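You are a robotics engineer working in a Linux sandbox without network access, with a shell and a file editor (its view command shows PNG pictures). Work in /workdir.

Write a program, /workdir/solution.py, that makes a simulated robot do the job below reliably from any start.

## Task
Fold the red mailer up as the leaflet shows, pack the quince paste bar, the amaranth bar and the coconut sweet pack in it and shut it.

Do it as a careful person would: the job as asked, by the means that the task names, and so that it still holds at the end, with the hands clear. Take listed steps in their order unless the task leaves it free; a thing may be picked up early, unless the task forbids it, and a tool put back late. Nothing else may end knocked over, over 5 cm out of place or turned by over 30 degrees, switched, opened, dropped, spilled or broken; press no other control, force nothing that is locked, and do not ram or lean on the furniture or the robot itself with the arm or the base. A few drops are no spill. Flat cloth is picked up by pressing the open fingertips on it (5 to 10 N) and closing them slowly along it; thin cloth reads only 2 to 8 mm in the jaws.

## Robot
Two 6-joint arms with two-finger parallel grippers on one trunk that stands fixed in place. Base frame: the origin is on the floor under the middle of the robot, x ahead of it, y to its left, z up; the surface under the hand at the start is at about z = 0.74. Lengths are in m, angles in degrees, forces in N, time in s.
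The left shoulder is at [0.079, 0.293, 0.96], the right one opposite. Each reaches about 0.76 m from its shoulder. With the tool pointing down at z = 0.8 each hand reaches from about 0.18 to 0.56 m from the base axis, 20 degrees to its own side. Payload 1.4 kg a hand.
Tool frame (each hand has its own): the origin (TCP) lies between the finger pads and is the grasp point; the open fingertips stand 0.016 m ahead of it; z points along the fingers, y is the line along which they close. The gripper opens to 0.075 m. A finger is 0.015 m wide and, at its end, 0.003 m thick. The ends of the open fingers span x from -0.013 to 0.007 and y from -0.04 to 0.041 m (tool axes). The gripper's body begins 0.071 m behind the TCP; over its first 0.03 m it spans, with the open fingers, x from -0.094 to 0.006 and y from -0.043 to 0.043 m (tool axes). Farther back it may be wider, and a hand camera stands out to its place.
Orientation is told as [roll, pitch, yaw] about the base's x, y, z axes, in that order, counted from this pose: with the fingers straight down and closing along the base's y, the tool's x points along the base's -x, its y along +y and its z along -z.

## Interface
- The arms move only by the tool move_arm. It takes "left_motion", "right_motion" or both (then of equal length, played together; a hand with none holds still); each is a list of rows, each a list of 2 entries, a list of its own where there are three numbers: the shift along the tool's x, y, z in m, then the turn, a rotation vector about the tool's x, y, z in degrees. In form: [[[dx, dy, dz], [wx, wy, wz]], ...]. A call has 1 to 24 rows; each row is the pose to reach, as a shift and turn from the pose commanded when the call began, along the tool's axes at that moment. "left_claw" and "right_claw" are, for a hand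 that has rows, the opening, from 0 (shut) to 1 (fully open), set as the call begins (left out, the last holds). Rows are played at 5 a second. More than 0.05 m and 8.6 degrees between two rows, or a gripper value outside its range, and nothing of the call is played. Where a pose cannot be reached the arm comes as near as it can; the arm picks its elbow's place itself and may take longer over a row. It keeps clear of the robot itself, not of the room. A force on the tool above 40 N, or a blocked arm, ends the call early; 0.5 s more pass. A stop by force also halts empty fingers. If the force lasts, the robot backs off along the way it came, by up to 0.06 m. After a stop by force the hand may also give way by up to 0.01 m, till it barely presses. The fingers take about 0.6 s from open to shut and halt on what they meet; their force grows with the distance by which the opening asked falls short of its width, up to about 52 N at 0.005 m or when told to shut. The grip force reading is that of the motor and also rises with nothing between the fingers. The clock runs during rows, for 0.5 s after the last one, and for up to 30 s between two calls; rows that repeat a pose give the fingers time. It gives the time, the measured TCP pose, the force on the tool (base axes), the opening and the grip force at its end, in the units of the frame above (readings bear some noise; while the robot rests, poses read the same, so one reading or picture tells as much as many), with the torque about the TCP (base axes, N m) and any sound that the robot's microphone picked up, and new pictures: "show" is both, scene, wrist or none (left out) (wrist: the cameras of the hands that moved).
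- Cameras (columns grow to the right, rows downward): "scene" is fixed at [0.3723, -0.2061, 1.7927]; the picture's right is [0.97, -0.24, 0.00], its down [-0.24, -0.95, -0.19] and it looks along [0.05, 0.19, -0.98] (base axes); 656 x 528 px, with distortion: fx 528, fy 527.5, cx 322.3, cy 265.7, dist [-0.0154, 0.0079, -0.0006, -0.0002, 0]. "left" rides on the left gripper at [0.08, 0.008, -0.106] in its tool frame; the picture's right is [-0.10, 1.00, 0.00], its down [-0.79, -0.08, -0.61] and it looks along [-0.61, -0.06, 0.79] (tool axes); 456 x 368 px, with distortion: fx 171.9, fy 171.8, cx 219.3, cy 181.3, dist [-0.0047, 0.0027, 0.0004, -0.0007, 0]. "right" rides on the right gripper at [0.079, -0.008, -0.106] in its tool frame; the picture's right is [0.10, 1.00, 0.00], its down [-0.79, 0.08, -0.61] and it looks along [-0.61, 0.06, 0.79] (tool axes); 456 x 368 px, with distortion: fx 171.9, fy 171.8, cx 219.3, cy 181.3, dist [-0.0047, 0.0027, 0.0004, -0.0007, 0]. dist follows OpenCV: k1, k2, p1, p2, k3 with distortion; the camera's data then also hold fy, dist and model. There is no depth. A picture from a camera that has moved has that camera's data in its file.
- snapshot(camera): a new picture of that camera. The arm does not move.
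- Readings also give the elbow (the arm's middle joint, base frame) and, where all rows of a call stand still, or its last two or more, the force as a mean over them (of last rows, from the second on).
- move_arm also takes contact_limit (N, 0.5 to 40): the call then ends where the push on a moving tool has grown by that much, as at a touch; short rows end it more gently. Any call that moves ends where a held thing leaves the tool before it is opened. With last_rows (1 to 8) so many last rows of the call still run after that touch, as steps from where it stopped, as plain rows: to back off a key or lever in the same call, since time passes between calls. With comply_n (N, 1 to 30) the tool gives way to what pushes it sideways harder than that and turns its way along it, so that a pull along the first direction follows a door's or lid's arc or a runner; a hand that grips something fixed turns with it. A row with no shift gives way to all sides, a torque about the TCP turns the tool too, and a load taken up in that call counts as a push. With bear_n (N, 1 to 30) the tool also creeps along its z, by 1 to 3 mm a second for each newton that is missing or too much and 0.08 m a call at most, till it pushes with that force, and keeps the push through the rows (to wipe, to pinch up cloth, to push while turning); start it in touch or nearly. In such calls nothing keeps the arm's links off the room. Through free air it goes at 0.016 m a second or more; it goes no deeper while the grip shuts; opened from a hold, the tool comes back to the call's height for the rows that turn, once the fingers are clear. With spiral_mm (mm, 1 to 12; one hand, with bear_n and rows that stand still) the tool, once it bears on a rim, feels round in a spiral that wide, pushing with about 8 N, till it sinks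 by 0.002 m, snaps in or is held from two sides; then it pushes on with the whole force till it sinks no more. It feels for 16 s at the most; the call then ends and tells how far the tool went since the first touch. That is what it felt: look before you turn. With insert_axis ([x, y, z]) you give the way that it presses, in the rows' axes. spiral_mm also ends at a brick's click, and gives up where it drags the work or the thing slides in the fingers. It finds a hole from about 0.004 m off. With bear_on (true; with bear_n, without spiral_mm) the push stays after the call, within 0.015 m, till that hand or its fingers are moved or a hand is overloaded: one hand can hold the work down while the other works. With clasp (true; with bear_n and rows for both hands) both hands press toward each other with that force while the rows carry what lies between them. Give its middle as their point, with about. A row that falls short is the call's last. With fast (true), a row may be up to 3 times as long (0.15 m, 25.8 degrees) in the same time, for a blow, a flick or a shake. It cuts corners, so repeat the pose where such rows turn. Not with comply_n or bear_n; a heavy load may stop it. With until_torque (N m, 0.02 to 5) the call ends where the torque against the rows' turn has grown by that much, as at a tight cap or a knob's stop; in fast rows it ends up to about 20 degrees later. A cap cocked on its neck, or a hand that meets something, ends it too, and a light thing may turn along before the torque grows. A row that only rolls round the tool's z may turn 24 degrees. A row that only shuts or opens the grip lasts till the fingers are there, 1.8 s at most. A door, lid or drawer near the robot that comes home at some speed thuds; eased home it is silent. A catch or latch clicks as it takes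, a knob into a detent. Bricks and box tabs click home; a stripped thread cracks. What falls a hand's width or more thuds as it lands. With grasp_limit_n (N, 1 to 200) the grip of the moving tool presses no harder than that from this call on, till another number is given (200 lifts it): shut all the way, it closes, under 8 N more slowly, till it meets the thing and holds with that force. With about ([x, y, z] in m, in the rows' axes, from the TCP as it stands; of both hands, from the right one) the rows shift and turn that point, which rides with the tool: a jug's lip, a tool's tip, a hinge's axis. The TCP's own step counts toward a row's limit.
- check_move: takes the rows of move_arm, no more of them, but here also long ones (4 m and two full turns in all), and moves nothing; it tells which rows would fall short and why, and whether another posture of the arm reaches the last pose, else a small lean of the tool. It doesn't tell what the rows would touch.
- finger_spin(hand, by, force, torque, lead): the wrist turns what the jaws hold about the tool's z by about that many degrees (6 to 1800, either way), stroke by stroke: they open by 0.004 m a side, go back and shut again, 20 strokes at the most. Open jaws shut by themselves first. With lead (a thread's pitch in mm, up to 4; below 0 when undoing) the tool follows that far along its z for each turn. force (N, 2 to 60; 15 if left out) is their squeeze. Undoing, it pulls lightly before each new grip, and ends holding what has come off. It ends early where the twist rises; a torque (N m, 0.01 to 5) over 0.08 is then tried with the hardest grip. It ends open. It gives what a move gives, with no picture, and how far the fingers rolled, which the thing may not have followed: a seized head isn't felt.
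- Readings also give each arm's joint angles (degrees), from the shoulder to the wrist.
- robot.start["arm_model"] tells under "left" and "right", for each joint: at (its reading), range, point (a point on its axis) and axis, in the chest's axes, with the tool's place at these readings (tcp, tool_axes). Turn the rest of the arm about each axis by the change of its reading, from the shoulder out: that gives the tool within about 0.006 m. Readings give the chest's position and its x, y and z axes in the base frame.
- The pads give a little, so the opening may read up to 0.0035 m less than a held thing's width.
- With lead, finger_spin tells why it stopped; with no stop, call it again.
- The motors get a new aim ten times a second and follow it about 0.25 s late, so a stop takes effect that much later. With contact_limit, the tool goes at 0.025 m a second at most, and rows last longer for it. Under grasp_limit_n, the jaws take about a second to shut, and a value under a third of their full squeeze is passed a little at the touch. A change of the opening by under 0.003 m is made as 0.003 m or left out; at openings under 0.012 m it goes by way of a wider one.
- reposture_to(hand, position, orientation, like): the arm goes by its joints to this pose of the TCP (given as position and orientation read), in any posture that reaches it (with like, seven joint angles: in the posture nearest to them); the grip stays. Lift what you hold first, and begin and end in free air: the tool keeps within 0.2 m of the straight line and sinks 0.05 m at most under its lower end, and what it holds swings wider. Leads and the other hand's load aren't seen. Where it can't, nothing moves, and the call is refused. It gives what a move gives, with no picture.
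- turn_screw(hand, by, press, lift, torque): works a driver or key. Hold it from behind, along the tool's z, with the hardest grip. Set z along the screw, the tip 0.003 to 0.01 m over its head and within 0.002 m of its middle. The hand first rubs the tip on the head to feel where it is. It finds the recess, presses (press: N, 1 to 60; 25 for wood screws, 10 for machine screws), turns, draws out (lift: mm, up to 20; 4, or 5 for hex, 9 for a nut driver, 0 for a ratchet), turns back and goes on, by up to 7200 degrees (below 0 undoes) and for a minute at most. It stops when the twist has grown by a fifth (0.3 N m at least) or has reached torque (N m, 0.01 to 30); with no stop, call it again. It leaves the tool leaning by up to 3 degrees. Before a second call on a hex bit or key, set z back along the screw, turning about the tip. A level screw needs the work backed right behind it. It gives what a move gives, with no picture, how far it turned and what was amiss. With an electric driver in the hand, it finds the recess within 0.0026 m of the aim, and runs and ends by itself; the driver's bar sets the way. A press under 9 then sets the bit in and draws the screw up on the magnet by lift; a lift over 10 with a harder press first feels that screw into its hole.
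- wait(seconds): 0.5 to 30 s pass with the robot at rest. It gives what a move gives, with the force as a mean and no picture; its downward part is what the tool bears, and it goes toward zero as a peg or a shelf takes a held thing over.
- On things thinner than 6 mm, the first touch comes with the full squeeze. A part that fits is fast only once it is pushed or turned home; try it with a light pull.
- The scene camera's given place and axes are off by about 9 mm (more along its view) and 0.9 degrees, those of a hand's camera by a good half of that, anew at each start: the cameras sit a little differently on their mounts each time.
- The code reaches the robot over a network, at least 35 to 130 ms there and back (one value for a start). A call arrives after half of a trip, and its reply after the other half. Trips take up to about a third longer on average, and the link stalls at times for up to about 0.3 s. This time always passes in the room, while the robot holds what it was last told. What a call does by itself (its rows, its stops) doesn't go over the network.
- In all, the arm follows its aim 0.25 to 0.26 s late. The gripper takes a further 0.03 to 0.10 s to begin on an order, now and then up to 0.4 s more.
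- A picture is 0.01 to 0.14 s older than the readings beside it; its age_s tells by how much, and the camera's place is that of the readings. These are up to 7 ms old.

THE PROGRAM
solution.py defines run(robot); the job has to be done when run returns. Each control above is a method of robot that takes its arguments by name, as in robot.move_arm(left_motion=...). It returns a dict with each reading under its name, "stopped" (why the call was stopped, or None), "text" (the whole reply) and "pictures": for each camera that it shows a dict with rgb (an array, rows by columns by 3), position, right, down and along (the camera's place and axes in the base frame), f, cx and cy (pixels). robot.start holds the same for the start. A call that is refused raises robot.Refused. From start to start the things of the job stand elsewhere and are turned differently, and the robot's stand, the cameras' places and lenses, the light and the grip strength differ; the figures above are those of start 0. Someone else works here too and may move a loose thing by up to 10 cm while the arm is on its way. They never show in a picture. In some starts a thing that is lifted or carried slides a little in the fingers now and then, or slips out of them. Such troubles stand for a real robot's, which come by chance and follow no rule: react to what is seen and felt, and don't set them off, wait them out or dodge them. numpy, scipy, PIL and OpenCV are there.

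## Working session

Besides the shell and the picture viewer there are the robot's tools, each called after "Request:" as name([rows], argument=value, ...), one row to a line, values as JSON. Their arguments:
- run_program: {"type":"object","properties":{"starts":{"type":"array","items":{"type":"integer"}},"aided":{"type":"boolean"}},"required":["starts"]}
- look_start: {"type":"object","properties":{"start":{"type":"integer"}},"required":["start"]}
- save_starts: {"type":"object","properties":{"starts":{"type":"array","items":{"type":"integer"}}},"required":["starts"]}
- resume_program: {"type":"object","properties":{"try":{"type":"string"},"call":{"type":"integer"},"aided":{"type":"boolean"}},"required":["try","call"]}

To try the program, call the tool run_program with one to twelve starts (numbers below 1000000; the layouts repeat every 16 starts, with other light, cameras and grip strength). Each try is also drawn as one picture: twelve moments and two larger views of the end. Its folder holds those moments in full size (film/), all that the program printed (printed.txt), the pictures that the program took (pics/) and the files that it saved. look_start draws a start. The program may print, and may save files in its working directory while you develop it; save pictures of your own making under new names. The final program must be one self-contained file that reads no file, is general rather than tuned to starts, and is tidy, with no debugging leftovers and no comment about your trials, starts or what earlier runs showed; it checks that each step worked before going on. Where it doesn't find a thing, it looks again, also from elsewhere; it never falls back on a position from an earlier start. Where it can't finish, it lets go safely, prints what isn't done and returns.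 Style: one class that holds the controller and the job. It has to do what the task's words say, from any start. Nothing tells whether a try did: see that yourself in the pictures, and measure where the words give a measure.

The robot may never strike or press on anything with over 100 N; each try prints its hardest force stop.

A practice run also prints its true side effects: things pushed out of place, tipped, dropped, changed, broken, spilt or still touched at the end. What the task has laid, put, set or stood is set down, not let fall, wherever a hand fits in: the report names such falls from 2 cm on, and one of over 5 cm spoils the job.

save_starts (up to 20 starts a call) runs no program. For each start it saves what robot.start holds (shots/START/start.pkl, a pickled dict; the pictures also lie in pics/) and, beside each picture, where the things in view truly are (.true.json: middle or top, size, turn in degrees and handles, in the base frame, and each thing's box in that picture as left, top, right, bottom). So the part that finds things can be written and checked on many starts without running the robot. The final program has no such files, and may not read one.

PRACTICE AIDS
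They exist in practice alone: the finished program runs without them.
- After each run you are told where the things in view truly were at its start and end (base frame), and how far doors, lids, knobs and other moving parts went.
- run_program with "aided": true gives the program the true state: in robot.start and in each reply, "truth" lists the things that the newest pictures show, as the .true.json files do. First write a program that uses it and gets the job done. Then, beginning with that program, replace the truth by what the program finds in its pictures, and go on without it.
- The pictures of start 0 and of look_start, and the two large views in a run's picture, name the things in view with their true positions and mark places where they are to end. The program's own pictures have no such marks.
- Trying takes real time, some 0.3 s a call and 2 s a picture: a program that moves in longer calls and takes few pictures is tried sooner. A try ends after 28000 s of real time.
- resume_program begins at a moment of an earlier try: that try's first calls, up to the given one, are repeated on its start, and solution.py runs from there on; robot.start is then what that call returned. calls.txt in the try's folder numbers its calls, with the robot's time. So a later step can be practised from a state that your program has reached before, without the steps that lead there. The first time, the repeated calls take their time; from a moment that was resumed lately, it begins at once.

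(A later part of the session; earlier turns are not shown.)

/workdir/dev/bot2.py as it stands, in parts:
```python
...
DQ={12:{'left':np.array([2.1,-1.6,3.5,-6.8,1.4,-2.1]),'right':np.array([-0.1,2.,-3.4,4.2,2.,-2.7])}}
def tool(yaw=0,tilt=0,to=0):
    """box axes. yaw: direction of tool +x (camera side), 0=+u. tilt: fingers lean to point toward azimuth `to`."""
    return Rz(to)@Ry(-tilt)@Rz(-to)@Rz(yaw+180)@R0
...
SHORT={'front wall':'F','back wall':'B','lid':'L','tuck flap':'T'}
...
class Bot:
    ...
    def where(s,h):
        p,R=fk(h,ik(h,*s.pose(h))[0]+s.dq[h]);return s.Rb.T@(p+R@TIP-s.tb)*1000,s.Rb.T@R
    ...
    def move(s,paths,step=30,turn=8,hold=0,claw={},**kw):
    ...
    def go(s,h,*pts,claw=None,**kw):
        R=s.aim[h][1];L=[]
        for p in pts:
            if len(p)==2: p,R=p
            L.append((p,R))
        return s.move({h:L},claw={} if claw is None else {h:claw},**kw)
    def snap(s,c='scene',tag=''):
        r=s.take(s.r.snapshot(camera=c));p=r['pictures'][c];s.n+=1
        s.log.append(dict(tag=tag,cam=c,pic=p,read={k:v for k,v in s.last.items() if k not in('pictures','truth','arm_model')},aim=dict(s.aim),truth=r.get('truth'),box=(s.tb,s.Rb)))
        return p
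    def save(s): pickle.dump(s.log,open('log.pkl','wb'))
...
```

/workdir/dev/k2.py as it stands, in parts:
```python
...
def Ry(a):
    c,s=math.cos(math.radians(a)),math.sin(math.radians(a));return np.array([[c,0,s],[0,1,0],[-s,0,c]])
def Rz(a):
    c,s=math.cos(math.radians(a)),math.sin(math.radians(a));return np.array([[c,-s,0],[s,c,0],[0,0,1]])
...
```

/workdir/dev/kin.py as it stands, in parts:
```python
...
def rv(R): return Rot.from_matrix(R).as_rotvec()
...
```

```bash
cd /workdir/dev; cat kin.py | head -30
cat > geo.py <<'E'
"""Articulated mailer + gripper models, clearance and a painter's viewer (box frame, mm)."""
import numpy as np,cv2
from k2 import *
def _sym(h): return h+[(-u,v) for u,v in h[::-1] if u]
# name: (parent, point on hinge, axis, outline)
PAN={'base':(None,None,None,_sym([(98.2,-59),(98.2,59)])),
 'F':('base',(0,-59),(-1,0),_sym([(0,-107.5),(5,-108.7),(9,-112),(10.3,-117),(96,-117),(96,-59)])),
 'B':('base',(0,59),(1,0),_sym([(96,59),(96,116.9)])),
 'L':('B',(0,116.9),(1,0),_sym([(88.3,116.9),(88.3,231.6)])),
 'T':('L',(0,231.6),(1,0),_sym([(83.5,231.6),(83.5,264.5),(82,272),(77.6,278.6),(71,283),(63.5,284.5)]))}
for k,s in (('r',1),('l',-1)):
    m=lambda P:[(s*u,v) for u,v in P][::s]
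    ear=[(94.8,62.5),(146,62.5),(150,67),(150,99.5),(125,113.5),(94.8,115.3)]
    PAN[k+'fe']=('F',(s*94.8,0),(0,-s),m([(u,-v) for u,v in ear][::-1]))
    PAN[k+'be']=('B',(s*94.8,0),(0,-s),m(ear))
    PAN[k+'o']=('base',(s*98.2,0),(0,-s),m([(98.2,-60.5),(156.3,-60.5),(156.3,60.5),(98.2,60.5)]))
    PAN[k+'t']=(k+'o',(s*156.3,0),(0,-s),m([(156.3,-57),(163,-57),(163,57),(156.3,57)]))
    PAN[k+'i']=(k+'t',(s*163,0),(0,-s),m([(163,-56.7),(219.5,-53.5),(219.5,53.5),(163,56.7)]))
    PAN[k+'w']=('L',(s*87,0),(0,-s),m([(87,120),(97,122),(110,131),(122,145),(132,159),(137,172),(137,208),(87,225)]))
def frames(A):
    T={'base':(np.eye(3),np.zeros(3))}
    for n,(par,pt,ax,_) in PAN.items():
        if par:
            R=cv2.Rodrigues(np.radians(A.get(n,0.))*np.array([*ax,0.]))[0];c=np.array([*pt,1.5]);Rp,tp=T[par]
            T[n]=(Rp@R,tp+Rp@(c-R@c))
    return T
def pt(A,n,u,v,z=1.5):
    R,t=frames(A)[n];return R@[u,v,z]+t
def hand_pts(h,op):
    """surface points in the tool frame, origin at the fingertips' middle; op: opening in mm"""
    P=[];L=[]
    for s in (1,-1):
        for d in np.r_[0:30:3,30:88:6]:
            th=np.interp(d,[0,25,45,68,87],[3,7,16,28,28]);x0=max(-94,np.interp(d,[0,69],[-6,-94]))
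            for x in np.linspace(x0,7,max(2,int((7-x0)/6))):
                for y in (op/2,min(op/2+th,max(48,op/2+3))): P.append((x,s*y,-d));L.append('fin%+d'%s)
    for d in (87,100,117,140):
        for x in np.linspace(-94,6,11):
            for y in np.linspace(-48,48,11):
                if d==87 or abs(y)>47 or x<-93 or x>5: P.append((x,y,-d));L.append('body')
    for d in range(150,230,15):
        for a in np.arange(0,6.28,.4): P.append((-44+35*np.cos(a),35*np.sin(a),-d));L.append('wrist')
    c=np.array([80,8 if h=='left' else -8,-122.])
    for d in np.array(np.meshgrid(*[[-13,0,13]]*3)).reshape(3,-1).T: P.append(c+d);L.append('cam')
    for k in np.linspace(0,1,9): P.append(c*k+(1-k)*np.array([0,0,-140]));L.append('cam')
    return np.array(P,float),np.array(L)
def clear(A,h,p,R,op,other=None):
    """least distance of the hand from each panel and the table"""
    P,L=hand_pts(h,op);W=P@R.T+p;out={}
    i=W[:,2].argmin();out['table']=(W[i,2],L[i])
    for n,(Rn,tn) in frames(A).items():
        Q=(W-tn)@Rn;O=np.array(PAN[n][3],float);a=O;b=np.roll(O,-1,0);e=b-a
        w=Q[:,None,:2]-a;t=np.clip((w*e).sum(2)/(e*e).sum(1),0,1);d=np.linalg.norm(w-t[...,None]*e,axis=2).min(1)
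        ins=(((a[:,1]>Q[:,1:2])!=(b[:,1]>Q[:,1:2]))&(w[...,0]<e[:,0]*w[...,1]/(e[:,1]+1e-9))).sum(1)%2==1
        D=np.hypot(np.where(ins,0,d),Q[:,2]-1.5)-1.5;i=D.argmin();out[n]=(D[i],L[i])
    if other is not None:
        P2,L2=hand_pts(other[0],other[3]);W2=P2@other[2].T+other[1]
        from scipy.spatial import cKDTree
        d,j=cKDTree(W2).query(W);i=d.argmin();out['hand']=(d[i],L[i]+'/'+L2[j[i]])
    return out
def near(A,h,p,R,op,other=None,lim=12):
    return ' '.join(f"{k}:{d:.0f}({l})" for k,(d,l) in clear(A,h,np.array(p,float),R,op,other).items() if d<(lim if k!='hand' else 60))
def hand_faces(h,op):
    from scipy.spatial import ConvexHull
    P,L=hand_pts(h,op);F=[]
    for l in ('fin+1','fin-1','body','wrist','cam'):
        Q=P[L==l]
        if l=='cam': Q=Q[:27]
        F+=[Q[s] for s in ConvexHull(Q,qhull_options='Qt').simplices]
    return F
def view(A,hands,az=-60,el=25,size=(420,340),sc=.85,c=(0,20,90),box=None,txt=''):
    """orthographic z-buffered view; hands: (h,p,R,op)"""
    d=-(Rz(az)@Ry(-el)@[1,0,0]);r=Rz(az)@[0,1,0];dn=np.cross(d,r);M=np.array([r,dn,d])
    im=np.full((size[1],size[0],3),235,np.uint8);zb=np.full(im.shape[:2],1e9);yy,xx=np.mgrid[:size[1],:size[0]]
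    def draw(W,col,edge):
        X=(W-c)@M.T*sc+[size[0]/2,size[1]/2,0];n=sum(np.cross(X[i]-X[0],X[i+1]-X[0]) for i in range(1,len(X)-1));n=n/(np.linalg.norm(n)+1e-9)
        m=np.zeros(im.shape[:2],np.uint8);q=[(X[:,:2]*16).astype(np.int32)];cv2.fillPoly(m,q,1,shift=4)
        if edge: cv2.polylines(m,q,True,2,1,shift=4)
        z=np.clip(X[0,2]-(n[0]*(xx-X[0,0])+n[1]*(yy-X[0,1]))/(n[2] if abs(n[2])>1e-3 else 1e-3),X[:,2].min(),X[:,2].max());k=(m>0)&(z<zb)
        im[k]=np.array(col)*(.55+.45*abs(n@[.3,.5,.81]));im[k&(m==2)]=0;zb[k]=z[k]
    draw(np.array([[-300,-170,-.5],[300,-170,-.5],[300,330,-.5],[-300,330,-.5]]),(170,210,235),1)
    Rb,tb=box or (np.eye(3),np.zeros(3))
    for n,(R,t) in frames(A).items():
        O=np.array(PAN[n][3],float);draw((np.c_[O,O[:,0]*0+1.5]@R.T+t)@Rb.T+tb,(70,70,240),1)
    for h,p,R,op in hands:
        for f in hand_faces(h,op): draw(f@R.T+p,(150,200,120) if h=='left' else (220,160,120),0)
    cv2.putText(im,txt,(4,14),0,.45,(0,0,0),1)
    return im
def sheet(ims,fn,cols=3):
    ims=ims+[ims[0]*0]*(-len(ims)%cols)
    cv2.imwrite(fn,np.vstack([np.hstack(ims[i:i+cols]) for i in range(0,len(ims),cols)]))
E
cat > /tmp/t.py <<'E'
import sys;sys.path.insert(0,'/workdir/dev')
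from geo import *
from bot2 import tool
A=dict(F=88,B=88,rfe=90,rbe=90,lfe=90,lbe=90,ro=60,rt=45,ri=45,lo=90,lt=90,li=90,rw=90,T=45)
R=tool(0,15,90);Rl=tool(-90,35,0)
hs=[('right',np.array([40,-117,0])+R[:,1]*37.5*np.sign(R[1,1]),R,75),('left',np.array([0,90,3]),Rl,0)]
sheet([view({},hs),view({},hs,az=0,el=5),view(A,[])],'/tmp/v.png')
print(near({},*hs[0],hs[1]))
E
python3 /tmp/t.py
```

```text
import numpy as np
from scipy.spatial.transform import Rotation as Rot
R0=np.diag([-1.,1.,-1.])
def rpy2R(o): return Rot.from_euler('xyz',o,degrees=True).as_matrix()@R0
def R2rpy(R): return Rot.from_matrix(R@R0.T).as_euler('xyz',degrees=True)
def rv(R): return Rot.from_matrix(R).as_rotvec()
def rm(v): return Rot.from_rotvec(v).as_matrix()
IDX=[0,1,3,4,5,6]
class Arm:
    def __init__(s,m,chest=(0,0,0.96)):
        s.at=np.radians(m['at'])[IDX]; s.ax=np.array(m['axis'])[IDX]; s.ax/=np.linalg.norm(s.ax,axis=1)[:,None]
        s.pt=np.array(m['point'])[IDX]+chest; s.rng=np.radians(m['range'])[IDX]
        s.tcp=np.array(m['tcp'])+chest; s.R=Rot.from_matrix(np.array(m['tool_axes']).T).as_matrix()
    def fk(s,q,full=False):
        R=np.eye(3);t=np.zeros(3);A=[];P=[]
        for i in range(6):
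            A.append(R@s.ax[i]);P.append(R@s.pt[i]+t)
            Ri=rm(s.ax[i]*(q[i]-s.at[i]))
            t=R@(s.pt[i]-Ri@s.pt[i])+t;R=R@Ri
        p=R@s.tcp+t
        if full: return p,R@s.R,np.array(A),np.array(P)
        return p,R@s.R
    def jac(s,q):
        p,R,A,P=s.fk(q,True)
        return np.vstack([np.cross(A,p-P).T,A.T])
    def ik(s,p,R,q0=None,it=60):
        q=np.array(s.at if q0 is None else q0,float)
        for _ in range(it):
            pp,RR,A,P=s.fk(q,True)
            e=np.r_[p-pp,0.2*rv(R@RR.T)]
table:-1(fin+1) F:0(fin+1) hand:50(fin-1/cam)
```

View /tmp/v.png

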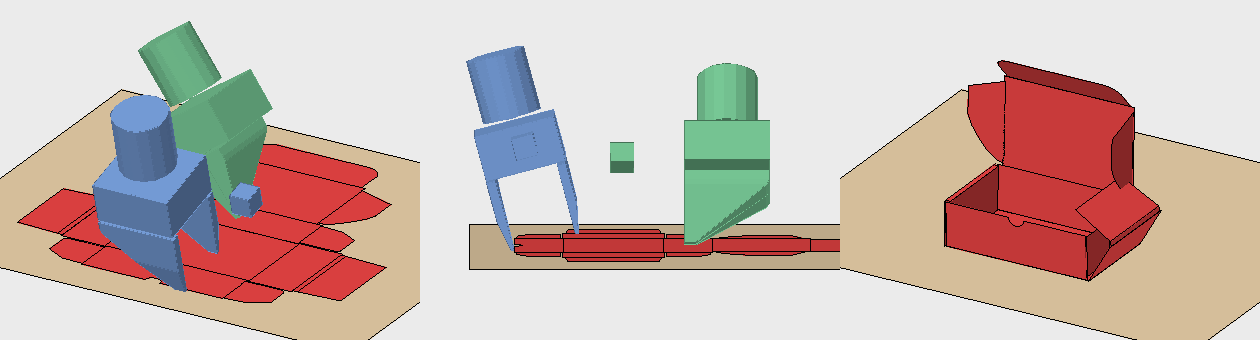

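```bash
cd /workdir/dev; python3 -c "
import pickle;P=pickle.load(open('poses.pkl','rb'));print(P[12])"
cat > bot3.py <<'E'
from bot2 import *
import geo
LONG={v:k for k,v in SHORT.items()}
PIV={'F':(0,-59),'B':(0,59),'L':(0,116.9),'T':(0,231.6)}
for k,s in (('r',1),('l',-1)): PIV.update({k+'o':(s*98.2,0),k+'t':(s*156.3,0),k+'i':(s*163,0),k+'fe':(s*94.8,-88),k+'be':(s*94.8,88)})
class Bot3(Bot):
    def A(s): return {SHORT[n]:t['now'] for n,t in s.truth.items() if n in SHORT}
    def true_box(s):
        """true pose of the base, in the present box frame"""
        A=s.A();T=geo.frames(A);X=[];Y=[]
        for n,t in s.now.items():
            if SHORT.get(n) in PIV:
                k=SHORT[n];R,tt=T[geo.PAN[k][0]];X.append(R@[*PIV[k],1.5]+tt);Y.append(t['pivot'])
            elif n=='red mailer': X.append([0,0,1.5]);Y.append(t['centre'])
        if len(X)<4: return np.eye(3),np.zeros(3)
        X=np.array(X);Y=(np.array(Y)-s.tb)@s.Rb*1000+[0,0,.3]
        U,_,V=np.linalg.svd((Y-Y.mean(0)).T@(X-X.mean(0)));R=U@np.diag([1,1,np.linalg.det(U@V)])@V
        return R,Y.mean(0)-R@X.mean(0)
    def relocate(s):
        R,t=s.true_box();Rn=Rz(np.degrees(np.arctan2(R[1,0],R[0,0])));t=t*[1,1,0]
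        s.aim={h:(Rn.T@(p-t),Rn.T@Q) for h,(p,Q) in s.aim.items()}
        s.tb=s.tb+s.Rb@t/1000;s.Rb=s.Rb@Rn
    def angles(s,keys=None):
        o=' '.join(f"{SHORT[n]}={t['now']:.0f}" for n,t in s.now.items() if n in SHORT and (SHORT[n] in keys if keys else abs(t['now'])>0.9))
        R,t=s.true_box();w=np.degrees(rv(R))
        return o+f" |{t[0]:.0f},{t[1]:.0f},{t[2]:.0f} r{w[0]:.0f},{w[1]:.0f},{w[2]:.0f}"
    def take(s,r):
        r=Bot.take(s,r)
        if 'out of reach' in r['text']: r['stopped']=r['stopped'] or 'reach'
        return r
    def frame(s,txt='',**k):
        hs=[(h,*s.where(h),s.last[h+'_opening']*1000) for h in H]
        s.__dict__.setdefault('ims',[]).append(geo.view(s.A(),hs,box=s.true_box(),txt=txt,**k))
    def sheet(s,cols=3): geo.sheet(s.ims,'views.png',cols)
    def open_(s,h): return s.last[h+'_opening']*1000
def finger(p,R,side,op=75):
    """tips' middle, given the place of the finger lying toward `side`"""
    y=R[:,1]*np.sign(R[:,1]@side);return np.array(p,float)-y*op/2,R
def start(robot,box=None,n=12):
    if box is None:
        x,y,a=pickle.load(open('/workdir/dev/poses.pkl','rb'))[n];box=(x,y,np.degrees(a))
    b=Bot3(robot,DQ[n],box);b.snap();b.relocate();return b
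E
cat > ../solution.py <<'E'
import sys
sys.path.insert(0,'/workdir/dev')
from bot3 import *
def run(robot):
    b=start(robot)
    Rl=tool(-110,35,0);R=tool(0,15,90)
    b.move({'left':[((-60,70,120),Rl)],'right':[((150,-90,150),R)]},claw={'left':0,'right':1})
    b.go('left',(0,70,30));b.snap()
    h='right';S=np.array([0,-1,0])
    for tilt,z0,over,u in ((15,0,8,45),(15,-2,8,45),(5,0,8,45),(25,0,8,45),(5,-2,12,45),(15,1,12,45),(30,-2,12,45)):
        b.go('left',(0,70,12),step=10,hold=1);b.relocate();b.go('left',(0,70,-5),step=5,hold=1)
        R=tool(0,tilt,90);P=lambda v,z:finger((u,v,z),R,S)
        def sh(tag):
            p,Q=b.where(h);y=Q[:,1]*np.sign(Q[:,1]@S);p=p+y*37.5;F=b.Rb.T@np.array(b.last.get(h+'_mean force',b.last[h+'_ft_force']))
            print(f"  {tag} v{p[1]:.1f} z{p[2]:.1f} F{F[1]:.0f},{F[2]:.0f} {b.angles(['F'])}")
        print('try',tilt,z0,over,'#',b.n)
        b.go(h,P(-126,25));b.go(h,P(-126,-3),step=6,hold=2);sh('down')
        p,Q=b.where(h);zt=(p+Q[:,1]*np.sign(Q[:,1]@S)*37.5)[2]
        b.go(h,P(-126,zt+z0),P(-117+over,zt+z0),step=3,hold=1);sh('push')
        b.go(h,P(-117+over,zt+7),step=1.5,hold=1);sh('up7')
        b.go(h,P(-115+over,zt+14),step=1.5,hold=1);sh('up14')
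        b.go(h,P(-135,zt+14),P(-135,25),step=8)
    b.save()
E
```

```text
(np.float64(0.386), np.float64(0.015), np.float64(-1.4588604273809342))
```

Request:
run_program(starts=[12], aided=true)

```text
start 12: the program ran to its end; ended at 102 s after 60 calls; force stops 0; side effects: sweets box back is still touched; picture: runs/013_start12/film.png
truly, at the start (base frame, m): red mailer middle [0.386, 0.015, 0.741], turned -84.0 degrees; quince paste bar middle [0.333, 0.281, 0.75], turned -149.0 degrees; red mailer inside top [0.39, 0.016, 0.743], turned -84.0 degrees; amaranth bar middle [0.581, 0.278, 0.749], turned 22.0 degrees; coconut sweet pack middle [0.531, -0.208, 0.749], turned -17.0 degrees; red mailer right front ear middle [0.314, -0.115, 0.741], turned to -0.0 degrees (shut 90.0, open 0.0); red mailer right outer wall middle [0.401, -0.112, 0.741], turned to -0.0 degrees (shut 90.0, open 0.0); red mailer right wall top middle [0.404, -0.144, 0.741], turned to 0.0 degrees (shut 90.0, open 0.0); red mailer right inner wall middle [0.408, -0.175, 0.741], turned to 0.0 degrees (shut 90.0, open 0.0); red mailer front wall middle [0.299, 0.005, 0.741], turned to 0.0 degrees (shut 90.0, open 0.0); red mailer right back ear middle [0.486, -0.096, 0.741], turned to 0.0 degrees (shut 90.0, open 0.0); red mailer left front ear middle [0.287, 0.126, 0.741], turned to -0.0 degrees (shut 90.0, open 0.0); red mailer left inner wall middle [0.365, 0.206, 0.741], turned to 0.0 degrees (shut 90.0, open 0.0); red mailer left wall top middle [0.369, 0.174, 0.741], turned to 0.0 degrees (shut 90.0, open 0.0); red mailer left outer wall middle [0.372, 0.142, 0.741], turned to -0.0 degrees (shut 90.0, open 0.0); red mailer back wall middle [0.474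, 0.025, 0.741], turned to -0.0 degrees (shut 90.0, open 0.0)
truly, at the end (base frame, m): red mailer middle [0.397, -0.006, 0.742], turned -82.0 degrees; quince paste bar middle [0.333, 0.281, 0.75], turned -149.0 degrees; red mailer inside top [0.401, -0.005, 0.743], turned -82.0 degrees; amaranth bar middle [0.581, 0.278, 0.749], turned 22.0 degrees; coconut sweet pack middle [0.531, -0.208, 0.749], turned -17.0 degrees; red mailer back wall middle [0.484, 0.007, 0.741], turned to 0.0 degrees (shut 90.0, open 0.0); red mailer front wall middle [0.31, -0.019, 0.742], turned to 0.5 degrees (shut 90.0, open 0.0); red mailer right front ear middle [0.329, -0.138, 0.742], turned to -0.0 degrees (shut 90.0, open 0.0); red mailer left back ear middle [0.464, 0.127, 0.742], turned to 0.0 degrees (shut 90.0, open 0.0); red mailer lid middle [0.569, 0.02, 0.742], turned to 0.0 degrees (shut 90.0, open 0.0); red mailer left outer wall middle [0.378, 0.12, 0.742], turned to 0.1 degrees (shut 90.0, open 0.0); red mailer left lid wing middle [0.554, 0.127, 0.742], turned to 0.0 degrees (shut 90.0, open 0.0); red mailer right back ear middle [0.5, -0.113, 0.742], turned to 0.0 degrees (shut 90.0, open 0.0); red mailer right outer wall middle [0.415, -0.132, 0.742], turned to 0.0 degrees (shut 90.0, open 0.0); red mailer left wall top middle [0.373, 0.152, 0.742], turned to -0.0 degrees (shut 90.0, open 0.0); red mailer right lid wing middle [0.586, -0.087, 0.742], turned to 0.0 degrees (shut 90.0, open 0.0)
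truly, parts that move: red mailer right front ear turns from 90 (shut) to 0 (open) degrees: -0 at the start, -0 to -0 on the way, -0 at the end; red mailer right outer wall turns from 90 (shut) to 0 (open) degrees: -0 at the start, -0 to 0.1 on the way, 0 at the end; red mailer right wall top turns from 90 (shut) to 0 (open) degrees: 0 at the start, 0 to 0 on the way, -0 at the end; red mailer right inner wall turns from 90 (shut) to 0 (open) degrees: 0 at the start, 0 to 0 on the way, 0 at the end; red mailer front wall turns from 90 (shut) to 0 (open) degrees: 0 at the start, 0 to 0.8 on the way, 0.5 at the end; red mailer right back ear turns from 90 (shut) to 0 (open) degrees: 0 at the start, 0 to 0 on the way, 0 at the end; red mailer left front ear turns from 90 (shut) to 0 (open) degrees: -0 at the start, -0 to -0 on the way, -0 at the end; red mailer left inner wall turns from 90 (shut) to 0 (open) degrees: 0 at the start, 0 to 0 on the way, 0 at the end
try 15 0 8 # 6
  down v-126.0 z1.2 F-3,13 F=-0 |0,0,0 r-0,-0,0
  push v-114.8 z1.8 F-3,2 F=-0 |1,0,0 r-0,-0,0
  up7 v-114.6 z6.6 F-0,-1 F=-0 |1,0,2 r-2,0,0
  up14 v-111.2 z14.1 F-1,-2 F=0 |1,0,0 r-0,-0,0
try 15 -2 8 # 14
  down v-126.3 z1.3 F-2,13 F=0 |1,0,1 r-0,0,-0
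  push v-123.9 z1.4 F-7,8 F=0 |1,0,1 r-0,0,-0
  up7 v-114.4 z6.8 F-1,-1 F=0 |1,0,2 r-1,0,-0
  up14 v-111.2 z13.6 F-1,-1 F=0 |2,0,0 r-0,-0,-0
try 5 0 8 # 22
  down v-125.2 z0.5 F-0,9 F=0 |2,0,1 r-0,0,0
  push v-113.4 z1.0 F-3,1 F=0 |3,1,1 r-0,0,0
  up7 v-111.0 z7.2 F1,-1 F=0 |3,1,1 r-0,0,0
  up14 v-107.8 z13.9 F1,-1 F=0 |4,1,1 r-0,0,0
try 25 0 8 # 30
  down v-125.5 z1.9 F-4,17 F=0 |2,0,1 r-0,0,-0
  push v-122.8 z2.4 F-9,15 F=0 |2,0,0 r-0,0,0
  up7 v-112.8 z7.0 F0,-2 F=0 |3,0,0 r-0,0,0
  up14 v-108.1 z14.3 F0,-2 F=0 |3,0,0 r-0,0,0
try 5 -2 12 # 38
  down v-125.6 z0.5 F-1,9 F=0 |2,0,1 r-0,0,0
  push v-116.0 z0.6 F-3,3 F=0 |2,1,0 r-0,0,0
  up7 v-113.8 z6.4 F-2,-2 F=0 |2,0,2 r-2,-0,0
  up14 v-112.1 z14.2 F-0,-2 F=1 |3,1,4 r-4,-0,0
try 15 1 12 # 46
  down v-126.1 z1.4 F-2,13 F=1 |2,1,0 r-0,-0,0
  push v-112.8 z2.4 F-4,1 F=-0 |3,1,1 r-0,0,0
  up7 v-112.1 z7.0 F-2,-2 F=-0 |4,2,2 r-2,-0,0
  up14 v-110.9 z13.7 F-2,-1 F=0 |5,2,4 r-3,-0,1
try 30 -2 12 # 54
  down v-125.8 z2.3 F-7,20 F=1 |3,1,1 r-0,0,0
  push v-123.5 z1.8 F-16,30 F=1 |3,1,1 r-0,0,0
  up7 v-113.3 z6.1 F-1,-1 F=1 |4,1,1 r-0,0,0
  up14 v-104.7 z15.6 F-1,-1 F=0 |4,1,1 r-0,0,0
```

```bash
cd /workdir; cat > solution.py <<'E'
import sys
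sys.path.insert(0,'/workdir/dev')
from bot3 import *
def run(robot):
    b=start(robot)
    b.move({'left':[((-250,-50,200),tool(-90,0,0))],'right':[((100,-90,150),tool(0))]},claw={'left':1,'right':1})
    b.snap()
    h='right';S=np.array([0,1,0])
    def sh(tag):
        p,Q=b.where(h);y=Q[:,1]*np.sign(Q[:,1]@S)*b.open_(h)/2;F=b.Rb.T@np.array(b.last.get(h+'_mean force',b.last[h+'_ft_force']))
        print(f"  {tag} in{(p+y)[1:]} out{(p-y)[1:]} o{b.open_(h):.1f} g{b.last[h+'_grip_force']} F{F[1]:.0f},{F[2]:.0f} {b.angles()}")
    for t0,N,top in ((3,7,10),(1,7,10),(5,7,10),(3,7,40)):
        b.relocate()
        print('try',t0,N,'#',b.n)
        u=45
        b.go(h,finger((u,-46,25),tool(0,t0,90),S),claw=1);b.go(h,finger((u,-46,-3),tool(0,t0,90),S),step=7,hold=2);sh('down')
        b.go(h,b.aim[h],claw=0,grasp_limit_n=N,hold=5);sh('shut')
        op=b.open_(h);v=-46-(75-op)/2
        for t in range(-5,-top-1,-5):
            b.go(h,finger((u,v,-4),tool(0,t,90),S,op),turn=2,hold=1);sh('t%d'%t);op=b.open_(h)
        b.frame(az=0,el=5)
        b.go(h,b.aim[h],claw=1,grasp_limit_n=200,hold=2)
        b.go(h,finger((u,v,40),b.aim[h][1],S),step=10);sh('rel')
    b.save();b.sheet()
E
```

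```text
(no output)
```

Request:
run_program(starts=[12], aided=true)

```text
start 12: the program ran to its end; ended at 78 s after 37 calls; force stops 3, the hardest at 44 N; side effects: none; picture: runs/014_start12/film.png
truly, at the start (base frame, m): red mailer middle [0.386, 0.015, 0.741], turned -84.0 degrees; quince paste bar middle [0.333, 0.281, 0.75], turned -149.0 degrees; red mailer inside top [0.39, 0.016, 0.743], turned -84.0 degrees; amaranth bar middle [0.581, 0.278, 0.749], turned 22.0 degrees; coconut sweet pack middle [0.531, -0.208, 0.749], turned -17.0 degrees; red mailer right front ear middle [0.314, -0.115, 0.741], turned to -0.0 degrees (shut 90.0, open 0.0); red mailer right outer wall middle [0.401, -0.112, 0.741], turned to -0.0 degrees (shut 90.0, open 0.0); red mailer right wall top middle [0.404, -0.144, 0.741], turned to 0.0 degrees (shut 90.0, open 0.0); red mailer right inner wall middle [0.408, -0.175, 0.741], turned to 0.0 degrees (shut 90.0, open 0.0); red mailer front wall middle [0.299, 0.005, 0.741], turned to 0.0 degrees (shut 90.0, open 0.0); red mailer right back ear middle [0.486, -0.096, 0.741], turned to 0.0 degrees (shut 90.0, open 0.0); red mailer left front ear middle [0.287, 0.126, 0.741], turned to -0.0 degrees (shut 90.0, open 0.0); red mailer left inner wall middle [0.365, 0.206, 0.741], turned to 0.0 degrees (shut 90.0, open 0.0); red mailer left wall top middle [0.369, 0.174, 0.741], turned to 0.0 degrees (shut 90.0, open 0.0); red mailer left outer wall middle [0.372, 0.142, 0.741], turned to -0.0 degrees (shut 90.0, open 0.0); red mailer back wall middle [0.474, 0.025, 0.741], turned to -0.0 degrees (shut 90.0, open 0.0)
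truly, at the end (base frame, m): red mailer middle [0.441, 0.055, 0.742], turned -84.0 degrees; quince paste bar middle [0.336, 0.3, 0.75], turned -140.0 degrees; red mailer inside top [0.445, 0.056, 0.743], turned -84.0 degrees; amaranth bar middle [0.581, 0.278, 0.749], turned 22.0 degrees; coconut sweet pack middle [0.531, -0.208, 0.749], turned -17.0 degrees; red mailer right front ear middle [0.368, -0.074, 0.742], turned to 0.6 degrees (shut 90.0, open 0.0); red mailer front wall middle [0.354, 0.046, 0.742], turned to 1.1 degrees (shut 90.0, open 0.0); red mailer right outer wall middle [0.455, -0.072, 0.742], turned to 0.3 degrees (shut 90.0, open 0.0); red mailer right wall top middle [0.459, -0.104, 0.742], turned to 0.0 degrees (shut 90.0, open 0.0); red mailer right inner wall middle [0.462, -0.135, 0.742], turned to 0.1 degrees (shut 90.0, open 0.0); red mailer left front ear middle [0.342, 0.166, 0.742], turned to 0.6 degrees (shut 90.0, open 0.0); red mailer right back ear middle [0.541, -0.056, 0.742], turned to 0.1 degrees (shut 90.0, open 0.0); red mailer back wall middle [0.529, 0.065, 0.741], turned to -0.0 degrees (shut 90.0, open 0.0); red mailer left inner wall middle [0.42, 0.246, 0.743], turned to 0.1 degrees (shut 90.0, open 0.0); red mailer left wall top middle [0.424, 0.214, 0.742], turned to 0.0 degrees (shut 90.0, open 0.0); red mailer left outer wall middle [0.427, 0.182, 0.742], turned to 0.9 degrees (shut 90.0, open 0.0)
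truly, parts that move: red mailer right front ear turns from 90 (shut) to 0 (open) degrees: -0 at the start, -0 to 0.6 on the way, 0.6 at the end; red mailer right outer wall turns from 90 (shut) to 0 (open) degrees: -0 at the start, -0 to 0.6 on the way, 0.3 at the end; red mailer right wall top turns from 90 (shut) to 0 (open) degrees: 0 at the start, 0 to 0.1 on the way, 0 at the end; red mailer right inner wall turns from 90 (shut) to 0 (open) degrees: 0 at the start, 0 to 0.1 on the way, 0.1 at the end; red mailer front wall turns from 90 (shut) to 0 (open) degrees: 0 at the start, 0 to 8.3 on the way, 1.1 at the end; red mailer right back ear turns from 90 (shut) to 0 (open) degrees: 0 at the start, 0 to 0.1 on the way, 0.1 at the end; red mailer left front ear turns from 90 (shut) to 0 (open) degrees: -0 at the start, -0 to 0.6 on the way, 0.6 at the end; red mailer left inner wall turns from 90 (shut) to 0 (open) degrees: 0 at the start, 0 to 0.1 on the way, 0.1 at the end
 F-1,22  |0,-0,1 r0,0,-0
  shut in[-66.1   2.2] out[-118.8   -0.8] o52.7 g4.3 F-3,21  |0,-2,1 r0,0,-0
  t-5 in[-68.9   2.7] out[-99.6   5.3] o30.8 g0.2 F1,11  |1,-3,1 r0,-0,-0
  t-10 in[-71.9   2.5] out[-79.    3.9] o7.3 g0.1 F-3,9  |1,-5,1 r0,0,-0
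  rel in[-57.9  39.6] out[-131.8   53.1] o75.1 g0.2 F1,-1  |3,3,1 r0,-0,0
try 3 7 # 24
  down in[-46.3   2.9] out[-121.    -0.6] o74.8 g0.1 F-1,16  |0,0,1 r0,-0,-0
  shut in[-55.3   2.5] out[-117.3   -0.4] o62.1 g7.7 F-1,14  |0,-2,1 r0,0,-0
  t-5 in[-55.8   2.3] out[-117.3    7.6] o61.8 g6.1 F-5,11 F=8 |0,-2,0 r-0,0,-0
  t-10 in[-58.8   2.6] out[-105.9   10.5] o47.8 g0.1 F1,10  |0,-3,1 r0,0,-0
  t-15 in[-66.6   3.1] out[-86.    8.2] o20.0 g0.1 F-2,7  |0,-7,1 r0,-0,-0
  t-20 in[-68.2   3.5] out[-68.2   3.5] o0.0 g19.5 F-3,2  |1,-8,1 r0,-0,-1
  t-25 in[-62.4   3.3] out[-62.4   3.3] o0.0 g19.3 F-4,3  |-0,-4,1 r0,-0,-0
  t-30 in[-61.5   3.4] out[-61.5   3.4] o0.0 g19.3 F-5,3  |-0,-4,1 r0,-0,-0
UNREACH right [ 45.  -52.5  -4. ] [ 40.2  78.4  39.3  89.6  69.3 -58.4] -5.831002385633639
UNREACH right [ 45.  -52.5  -4. ] [ 40.2  78.4  39.3  89.6  69.3 -58.4] -5.831002385633639
STOPPED stopped in row 4 (right hand): the force on the tool passed its limit at 40 N (the readings are from after the
    > stops so far: 1, the hardest at 40 N
  t-35 in[-48.3   3.9] out[-48.3   3.9] o0.0 g0.0 F-5,4  |-9,9,0 r0,-0,-1
UNREACH right [ 40.  -50.    0.7] [ 40.1  79.1  36.5  90.8  68.5 -56.2] -7.029943052028699
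UNREACH right [ 41.7 -50.8  -0.8] [ 39.9  83.5  28.8  96.   68.1 -57.7] -12.238426832844809
UNREACH right [ 43.3 -51.6  -2.4] [ 39.6  89.9  17.2 103.3  67.7 -59.2] -19.450848741314175
UNREACH right [ 45.  -52.5  -4. ] [ 39.4  90.6  17.2 104.5  67.4 -60.7] -20.71602317176776
UNREACH right [ 45.  -52.5  -4. ] [ 39.4  90.6  17.2 104.5  67.4 -60.7] -20.71602317176776
STOPPED stopped in row 3 (right hand): the force on the tool passed its limit at 40 N (the readings are from after the
    > right hand out of reach, approached as far as the arm can: row 3 (row 3: joint 4 at its end (1 is at the shoulder); short by 0.003 m and 3.0 degrees)
    > stops so far: 2, the hardest at 40 N
  t-40 in[-31.6   3.8] out[-31.6   3.8] o0.0 g0.0 F4,0  |-17,22,0 r-0,0,-1
STOPPED stopped in row 1 (right hand): the force on the tool passed its limit at 44 N (the readings are from after the
    > stops so far: 3, the hardest at 44 N
    > stops so far: 3, the hardest at 44 N
  rel in[-55.5  43.1] out[-117.5   68.7] o68.3 g0.0 F3,0 F=1 |-38,63,0 r0,-0,0
```

```bash
cd /workdir; head -22 runs/014_start12/printed.txt; tail -8 runs/014_start12/calls.txt | cut -c1-250
```

```text
try 3 7 # 3
  down in[-47.4   2.8] out[-122.1   -0.5] o74.8 g0.1 F-1,15  |0,0,-0 r0,0,-0
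  shut in[-55.1   2.3] out[-117.9   -0.5] o62.9 g6.7 F-2,15  |0,-2,0 r0,0,-0
  t-5 in[-55.4   2.2] out[-117.8    7.8] o62.6 g5.8 F0,13 F=8 |0,-2,0 r0,0,-0
  t-10 in[-59.3   2.8] out[-103.3   10.1] o44.6 g0.2 F3,9  |0,-4,1 r0,0,-0
  rel in[-53.2  39. ] out[-127.    52.6] o75.1 g0.0 F1,1  |1,-5,1 r0,0,-0
try 1 7 # 10
  down in[-45.7   2.4] out[-120.5    0.7] o74.8 g0.0 F-3,11  |-0,0,0 r-0,0,-0
  shut in[-46.3   2.4] out[-116.1    0.3] o69.9 g7.0 F-2,11  |0,-0,0 r-0,0,-0
  t-5 in[-46.5   2.1] out[-116.     7.3] o69.7 g5.2 F-4,11 F=7 |0,-0,0 r0,0,-0
  t-10 in[-51.4   2.7] out[-103.7   10.5] o52.9 g0.0 F1,8  |-0,-2,0 r-0,0,-0
  rel in[-49.4  38.7] out[-123.4   51.6] o75.1 g0.1 F-0,-1  |0,-3,1 r0,0,-0
try 5 7 # 17
  down in[-48.   5.] out[-122.6   -0.8] o74.8 g0.0 F-1,22  |0,-0,1 r0,0,-0
  shut in[-66.1   2.2] out[-118.8   -0.8] o52.7 g4.3 F-3,21  |0,-2,1 r0,0,-0
  t-5 in[-68.9   2.7] out[-99.6   5.3] o30.8 g0.2 F1,11  |1,-3,1 r0,-0,-0
  t-10 in[-71.9   2.5] out[-79.    3.9] o7.3 g0.1 F-3,9  |1,-5,1 r0,0,-0
  rel in[-57.9  39.6] out[-131.8   53.1] o75.1 g0.2 F1,-1  |3,3,1 r0,-0,0
try 3 7 # 24
  down in[-46.3   2.9] out[-121.    -0.6] o74.8 g0.1 F-1,16  |0,0,1 r0,-0,-0
  shut in[-55.3   2.5] out[-117.3   -0.4] o62.1 g7.7 F-1,14  |0,-2,1 r0,0,-0
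  t-5 in[-55.8   2.3] out[-117.3    7.6] o61.8 g6.1 F-5,11 F=8 |0,-2,0 r-0,0,-0
30 67.3 s move_arm
31 68.7 s move_arm
32 70.1 s move_arm
33 71.5 s move_arm
34 72.8 s move_arm
35 73.9 s move_arm
36 75.6 s move_arm
37 78.4 s move_arm
```

```bash
cd /workdir; cat > solution.py <<'E'
import sys
sys.path.insert(0,'/workdir/dev')
from bot3 import *
def run(robot):
    b=start(robot)
    b.move({'left':[((-250,-50,200),tool(-90,0,0))],'right':[((100,-90,150),tool(0))]},claw={'left':1,'right':1})
    b.snap()
    h='right';S=np.array([0,1,0])
    def sh(tag):
        p,Q=b.where(h);y=Q[:,1]*np.sign(Q[:,1]@S)*b.open_(h)/2;F=b.Rb.T@np.array(b.last.get(h+'_mean force',b.last[h+'_ft_force']))
        print(f"  {tag} in{(p+y)[1:]} out{(p-y)[1:]} o{b.open_(h):.1f} g{b.last[h+'_grip_force']} F{F[1]:.0f},{F[2]:.0f} {b.angles()}")
    for t0,N,z,steps,turn in ((1.5,7,-5,[-13],8),(1.5,12,-8,[-13],8),(1.5,12,-8,[-4,-7,-10,-13],3),(1.5,18,-10,[-4,-7,-10,-13],3),(1.5,12,-8,[-24],8)):
        b.relocate()
        print('try',t0,N,'#',b.n)
        u=45
        b.go(h,finger((u,-46,25),tool(0,t0,90),S),claw=1);b.go(h,finger((u,-46,z),tool(0,t0,90),S),step=7,hold=1)
        b.go(h,b.aim[h],claw=0,grasp_limit_n=N,hold=2);sh('shut')
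        op=b.open_(h);v=-46-(75-op)/2
        for t in steps:
            b.go(h,finger((u,v,z),tool(0,t,90),S,op),turn=turn);sh('t%d'%t);op=b.open_(h)
            if op<50: break
        if op>50:
            b.go(h,b.aim[h],hold=10);sh('later')
        b.go(h,b.aim[h],claw=1,grasp_limit_n=200,hold=1)
        b.go(h,finger((u,v,40),b.aim[h][1],S),step=10);print(b.angles())
E
```

```text
(no output)
```

Request:
run_program(starts=[12], aided=true)

```text
start 12: the program ran to its end; ended at 82 s after 41 calls; force stops 0; side effects: none; picture: runs/015_start12/film.png
truly, at the start (base frame, m): red mailer middle [0.386, 0.015, 0.741], turned -84.0 degrees; quince paste bar middle [0.333, 0.281, 0.75], turned -149.0 degrees; red mailer inside top [0.39, 0.016, 0.743], turned -84.0 degrees; amaranth bar middle [0.581, 0.278, 0.749], turned 22.0 degrees; coconut sweet pack middle [0.531, -0.208, 0.749], turned -17.0 degrees; red mailer right front ear middle [0.314, -0.115, 0.741], turned to -0.0 degrees (shut 90.0, open 0.0); red mailer right outer wall middle [0.401, -0.112, 0.741], turned to -0.0 degrees (shut 90.0, open 0.0); red mailer right wall top middle [0.404, -0.144, 0.741], turned to 0.0 degrees (shut 90.0, open 0.0); red mailer right inner wall middle [0.408, -0.175, 0.741], turned to 0.0 degrees (shut 90.0, open 0.0); red mailer front wall middle [0.299, 0.005, 0.741], turned to 0.0 degrees (shut 90.0, open 0.0); red mailer right back ear middle [0.486, -0.096, 0.741], turned to 0.0 degrees (shut 90.0, open 0.0); red mailer left front ear middle [0.287, 0.126, 0.741], turned to -0.0 degrees (shut 90.0, open 0.0); red mailer left inner wall middle [0.365, 0.206, 0.741], turned to 0.0 degrees (shut 90.0, open 0.0); red mailer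 left wall top middle [0.369, 0.174, 0.741], turned to 0.0 degrees (shut 90.0, open 0.0); red mailer left outer wall middle [0.372, 0.142, 0.741], turned to -0.0 degrees (shut 90.0, open 0.0); red mailer back wall middle [0.474, 0.025, 0.741], turned to -0.0 degrees (shut 90.0, open 0.0)
truly, at the end (base frame, m): red mailer middle [0.376, 0.012, 0.742], turned -84.0 degrees; quince paste bar middle [0.333, 0.281, 0.75], turned -149.0 degrees; red mailer inside top [0.38, 0.013, 0.743], turned -84.0 degrees; amaranth bar middle [0.581, 0.278, 0.749], turned 22.0 degrees; coconut sweet pack middle [0.531, -0.208, 0.749], turned -17.0 degrees; red mailer front wall middle [0.289, 0.003, 0.744], turned to 4.3 degrees (shut 90.0, open 0.0); red mailer right front ear middle [0.304, -0.117, 0.744], turned to 0.0 degrees (shut 90.0, open 0.0); red mailer right outer wall middle [0.39, -0.114, 0.742], turned to 0.1 degrees (shut 90.0, open 0.0); red mailer right wall top middle [0.394, -0.147, 0.742], turned to -0.0 degrees (shut 90.0, open 0.0); red mailer left front ear middle [0.277, 0.123, 0.744], turned to 0.0 degrees (shut 90.0, open 0.0); red mailer right inner wall middle [0.397, -0.178, 0.742], turned to -0.0 degrees (shut 90.0, open 0.0); red mailer back wall middle [0.464, 0.022, 0.742], turned to -0.1 degrees (shut 90.0, open 0.0); red mailer right back ear middle [0.476, -0.098, 0.742], turned to 0.0 degrees (shut 90.0, open 0.0); red mailer left outer wall middle [0.362, 0.139, 0.742], turned to 0.0 degrees (shut 90.0, open 0.0); red mailer left wall top middle [0.359, 0.171, 0.742], turned to -0.0 degrees (shut 90.0, open 0.0); red mailer left back ear middle [0.449, 0.142, 0.742], turned to 0.2 degrees (shut 90.0, open 0.0)
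truly, parts that move: red mailer right front ear turns from 90 (shut) to 0 (open) degrees: -0 at the start, -0 to -0 on the way, 0 at the end; red mailer right outer wall turns from 90 (shut) to 0 (open) degrees: -0 at the start, -0 to 0.6 on the way, 0.1 at the end; red mailer right wall top turns from 90 (shut) to 0 (open) degrees: 0 at the start, 0 to 0 on the way, -0 at the end; red mailer right inner wall turns from 90 (shut) to 0 (open) degrees: 0 at the start, 0 to 0 on the way, -0 at the end; red mailer front wall turns from 90 (shut) to 0 (open) degrees: 0 at the start, 0 to 17.2 on the way, 4.3 at the end; red mailer right back ear turns from 90 (shut) to 0 (open) degrees: 0 at the start, 0 to 0 on the way, 0 at the end; red mailer left front ear turns from 90 (shut) to 0 (open) degrees: -0 at the start, -0 to -0 on the way, 0 at the end; red mailer left inner wall turns from 90 (shut) to 0 (open) degrees: 0 at the start, 0 to 0 on the way, -0 at the end
try 1.5 7 # 3
  shut in[-49.9   1.9] out[-116.6   -0.5] o66.7 g6.4 F-4,16  |0,-0,1 r0,0,-0
  t-13 in[-55.5   2.7] out[-103.1   12.6] o48.6 g0.1 F-0,10  |0,-3,0 r-0,0,-0
 |0,-3,0 r-0,-0,-0
try 1.5 12 # 9
  shut in[-47.7   1.3] out[-116.3   -1.1] o68.6 g13.2 F-3,19  |0,-0,1 r0,0,0
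  t-13 in[-48.9   1.3] out[-115.2   15.7] o67.8 g8.6 F-3,15 F=17 |0,-0,0 r0,0,0
  later in[-48.7   1.4] out[-115.    15.8] o67.8 g8.3 F-3,15 F=17 |0,-0,0 r0,0,0
F=3 |0,-0,1 r0,0,0
try 1.5 12 # 16
  shut in[-48.1   1.4] out[-117.2   -1. ] o69.1 g11.3 F-5,19 F=3 |0,-1,0 r0,0,-0
  t-4 in[-48.2   0.9] out[-117.     4.7] o68.9 g9.6 F-4,19 F=9 |0,-1,0 r0,0,-0
  t-7 in[-48.5   1.2] out[-116.7    9.1] o68.6 g8.2 F-4,18 F=13 |0,-1,0 r0,0,-0
  t-10 in[-50.9   1.7] out[-104.     9.7] o53.7 g0.1 F1,14 F=4 |0,-2,0 r0,0,-0
  t-13 in[-52.9   1.6] out[-93.   10.1] o41.0 g0.0 F-1,16 F=4 |0,-3,0 r0,0,-0
F=4 |0,-4,1 r0,0,-0
try 1.5 18 # 25
  shut in[-48.4   1.2] out[-116.6   -1.3] o68.3 g14.3 F-4,24 F=4 |0,-1,0 r0,0,-0
  t-4 in[-48.4   1. ] out[-116.1    5. ] o67.8 g15.1 F-5,21 F=11 |0,-1,0 r0,0,-0
  t-7 in[-48.8   1. ] out[-115.9    8.8] o67.5 g15.3 F-5,20 F=14 |0,-1,0 r0,0,-0
  t-10 in[-52.6   1.2] out[-103.8    8.8] o51.8 g0.1 F1,17 F=4 |0,-1,0 r-0,0,-0
  t-13 in[-53.3   1.2] out[-91.3   9.4] o38.9 g0.1 F2,17 F=4 |0,-1,0 r0,0,-0
F=4 |0,-1,1 r0,0,-0
try 1.5 12 # 34
  shut in[-48.2   1.1] out[-116.7   -1.4] o68.6 g7.9 F-5,22 F=4 |0,-1,0 r-0,0,-0
  t-24 in[-53.7   2.6] out[-105.9   25.4] o57.0 g0.1 F2,11 F=4 |0,-2,1 r0,0,-0
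  later in[-75.1   3.5] out[-86.7   8.7] o12.7 g0.2 F1,6 F=4 |1,-9,1 r0,0,-1
F=4 |1,-2,1 r0,0,0
```

```bash
cd /workdir; cat > solution.py <<'E'
import sys
sys.path.insert(0,'/workdir/dev')
from bot3 import *
def run(robot):
    b=start(robot)
    b.move({'left':[((-250,-50,200),tool(-90,0,0))],'right':[((100,-90,150),tool(0))]},claw={'left':1,'right':1})
    b.snap()
    h='right'
    def nip(key,e,S,yaw,N,z,steps,turn):
        S=np.array(S,float);az=np.degrees(np.arctan2(S[1],S[0]));e=np.array([*e,0.])
        def sh(tag):
            p,Q=b.where(h);y=Q[:,1]*np.sign(Q[:,1]@S)*b.open_(h)/2;F=b.Rb.T@np.array(b.last.get(h+'_mean force',b.last[h+'_ft_force']))
            print(f"  {tag} in{(p+y-e)@S:.1f},{(p+y)[2]:.1f} out{(p-y-e)@S:.1f},{(p-y)[2]:.1f} o{b.open_(h):.1f} g{b.last[h+'_grip_force']} F{F@S:.0f},{F[2]:.0f} {b.angles(key)}")
        b.relocate();print('try',key,N,'#',b.n)
        P=lambda d,z,t,op=75:finger(e+S*d+[0,0,z],tool(yaw,t,az),S,op)
        b.go(h,P(71,35,1.5),claw=1);b.go(h,P(71,z,1.5),step=7,hold=1)
        b.go(h,b.aim[h],claw=0,grasp_limit_n=N,hold=2);sh('shut')
        op=b.open_(h);d=71-(75-op)/2
        for t in steps:
            b.go(h,P(d,z,t,op),turn=turn);sh('t%d'%t);op=b.open_(h)
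            if op<53: break
        b.go(h,b.aim[h],claw=1,grasp_limit_n=200,hold=1)
        b.go(h,P(d,50,t),step=10);print(b.angles(key))
    nip(['F'],(45,-117),(0,1,0),0,25,-12,range(-2,-23,-2),3)
    nip(['ro','rt','ri'],(219.5,0),(-1,0,0),-90,12,-8,range(-4,-41,-4),3)
    nip(['rw'],(137,190),(-1,0,0),-90,12,-8,range(-4,-25,-4),3)
    nip(['rbe'],(150,83),(-1,0,0),-90,12,-8,range(-4,-31,-4),3)
E
```

```text
(no output)
```

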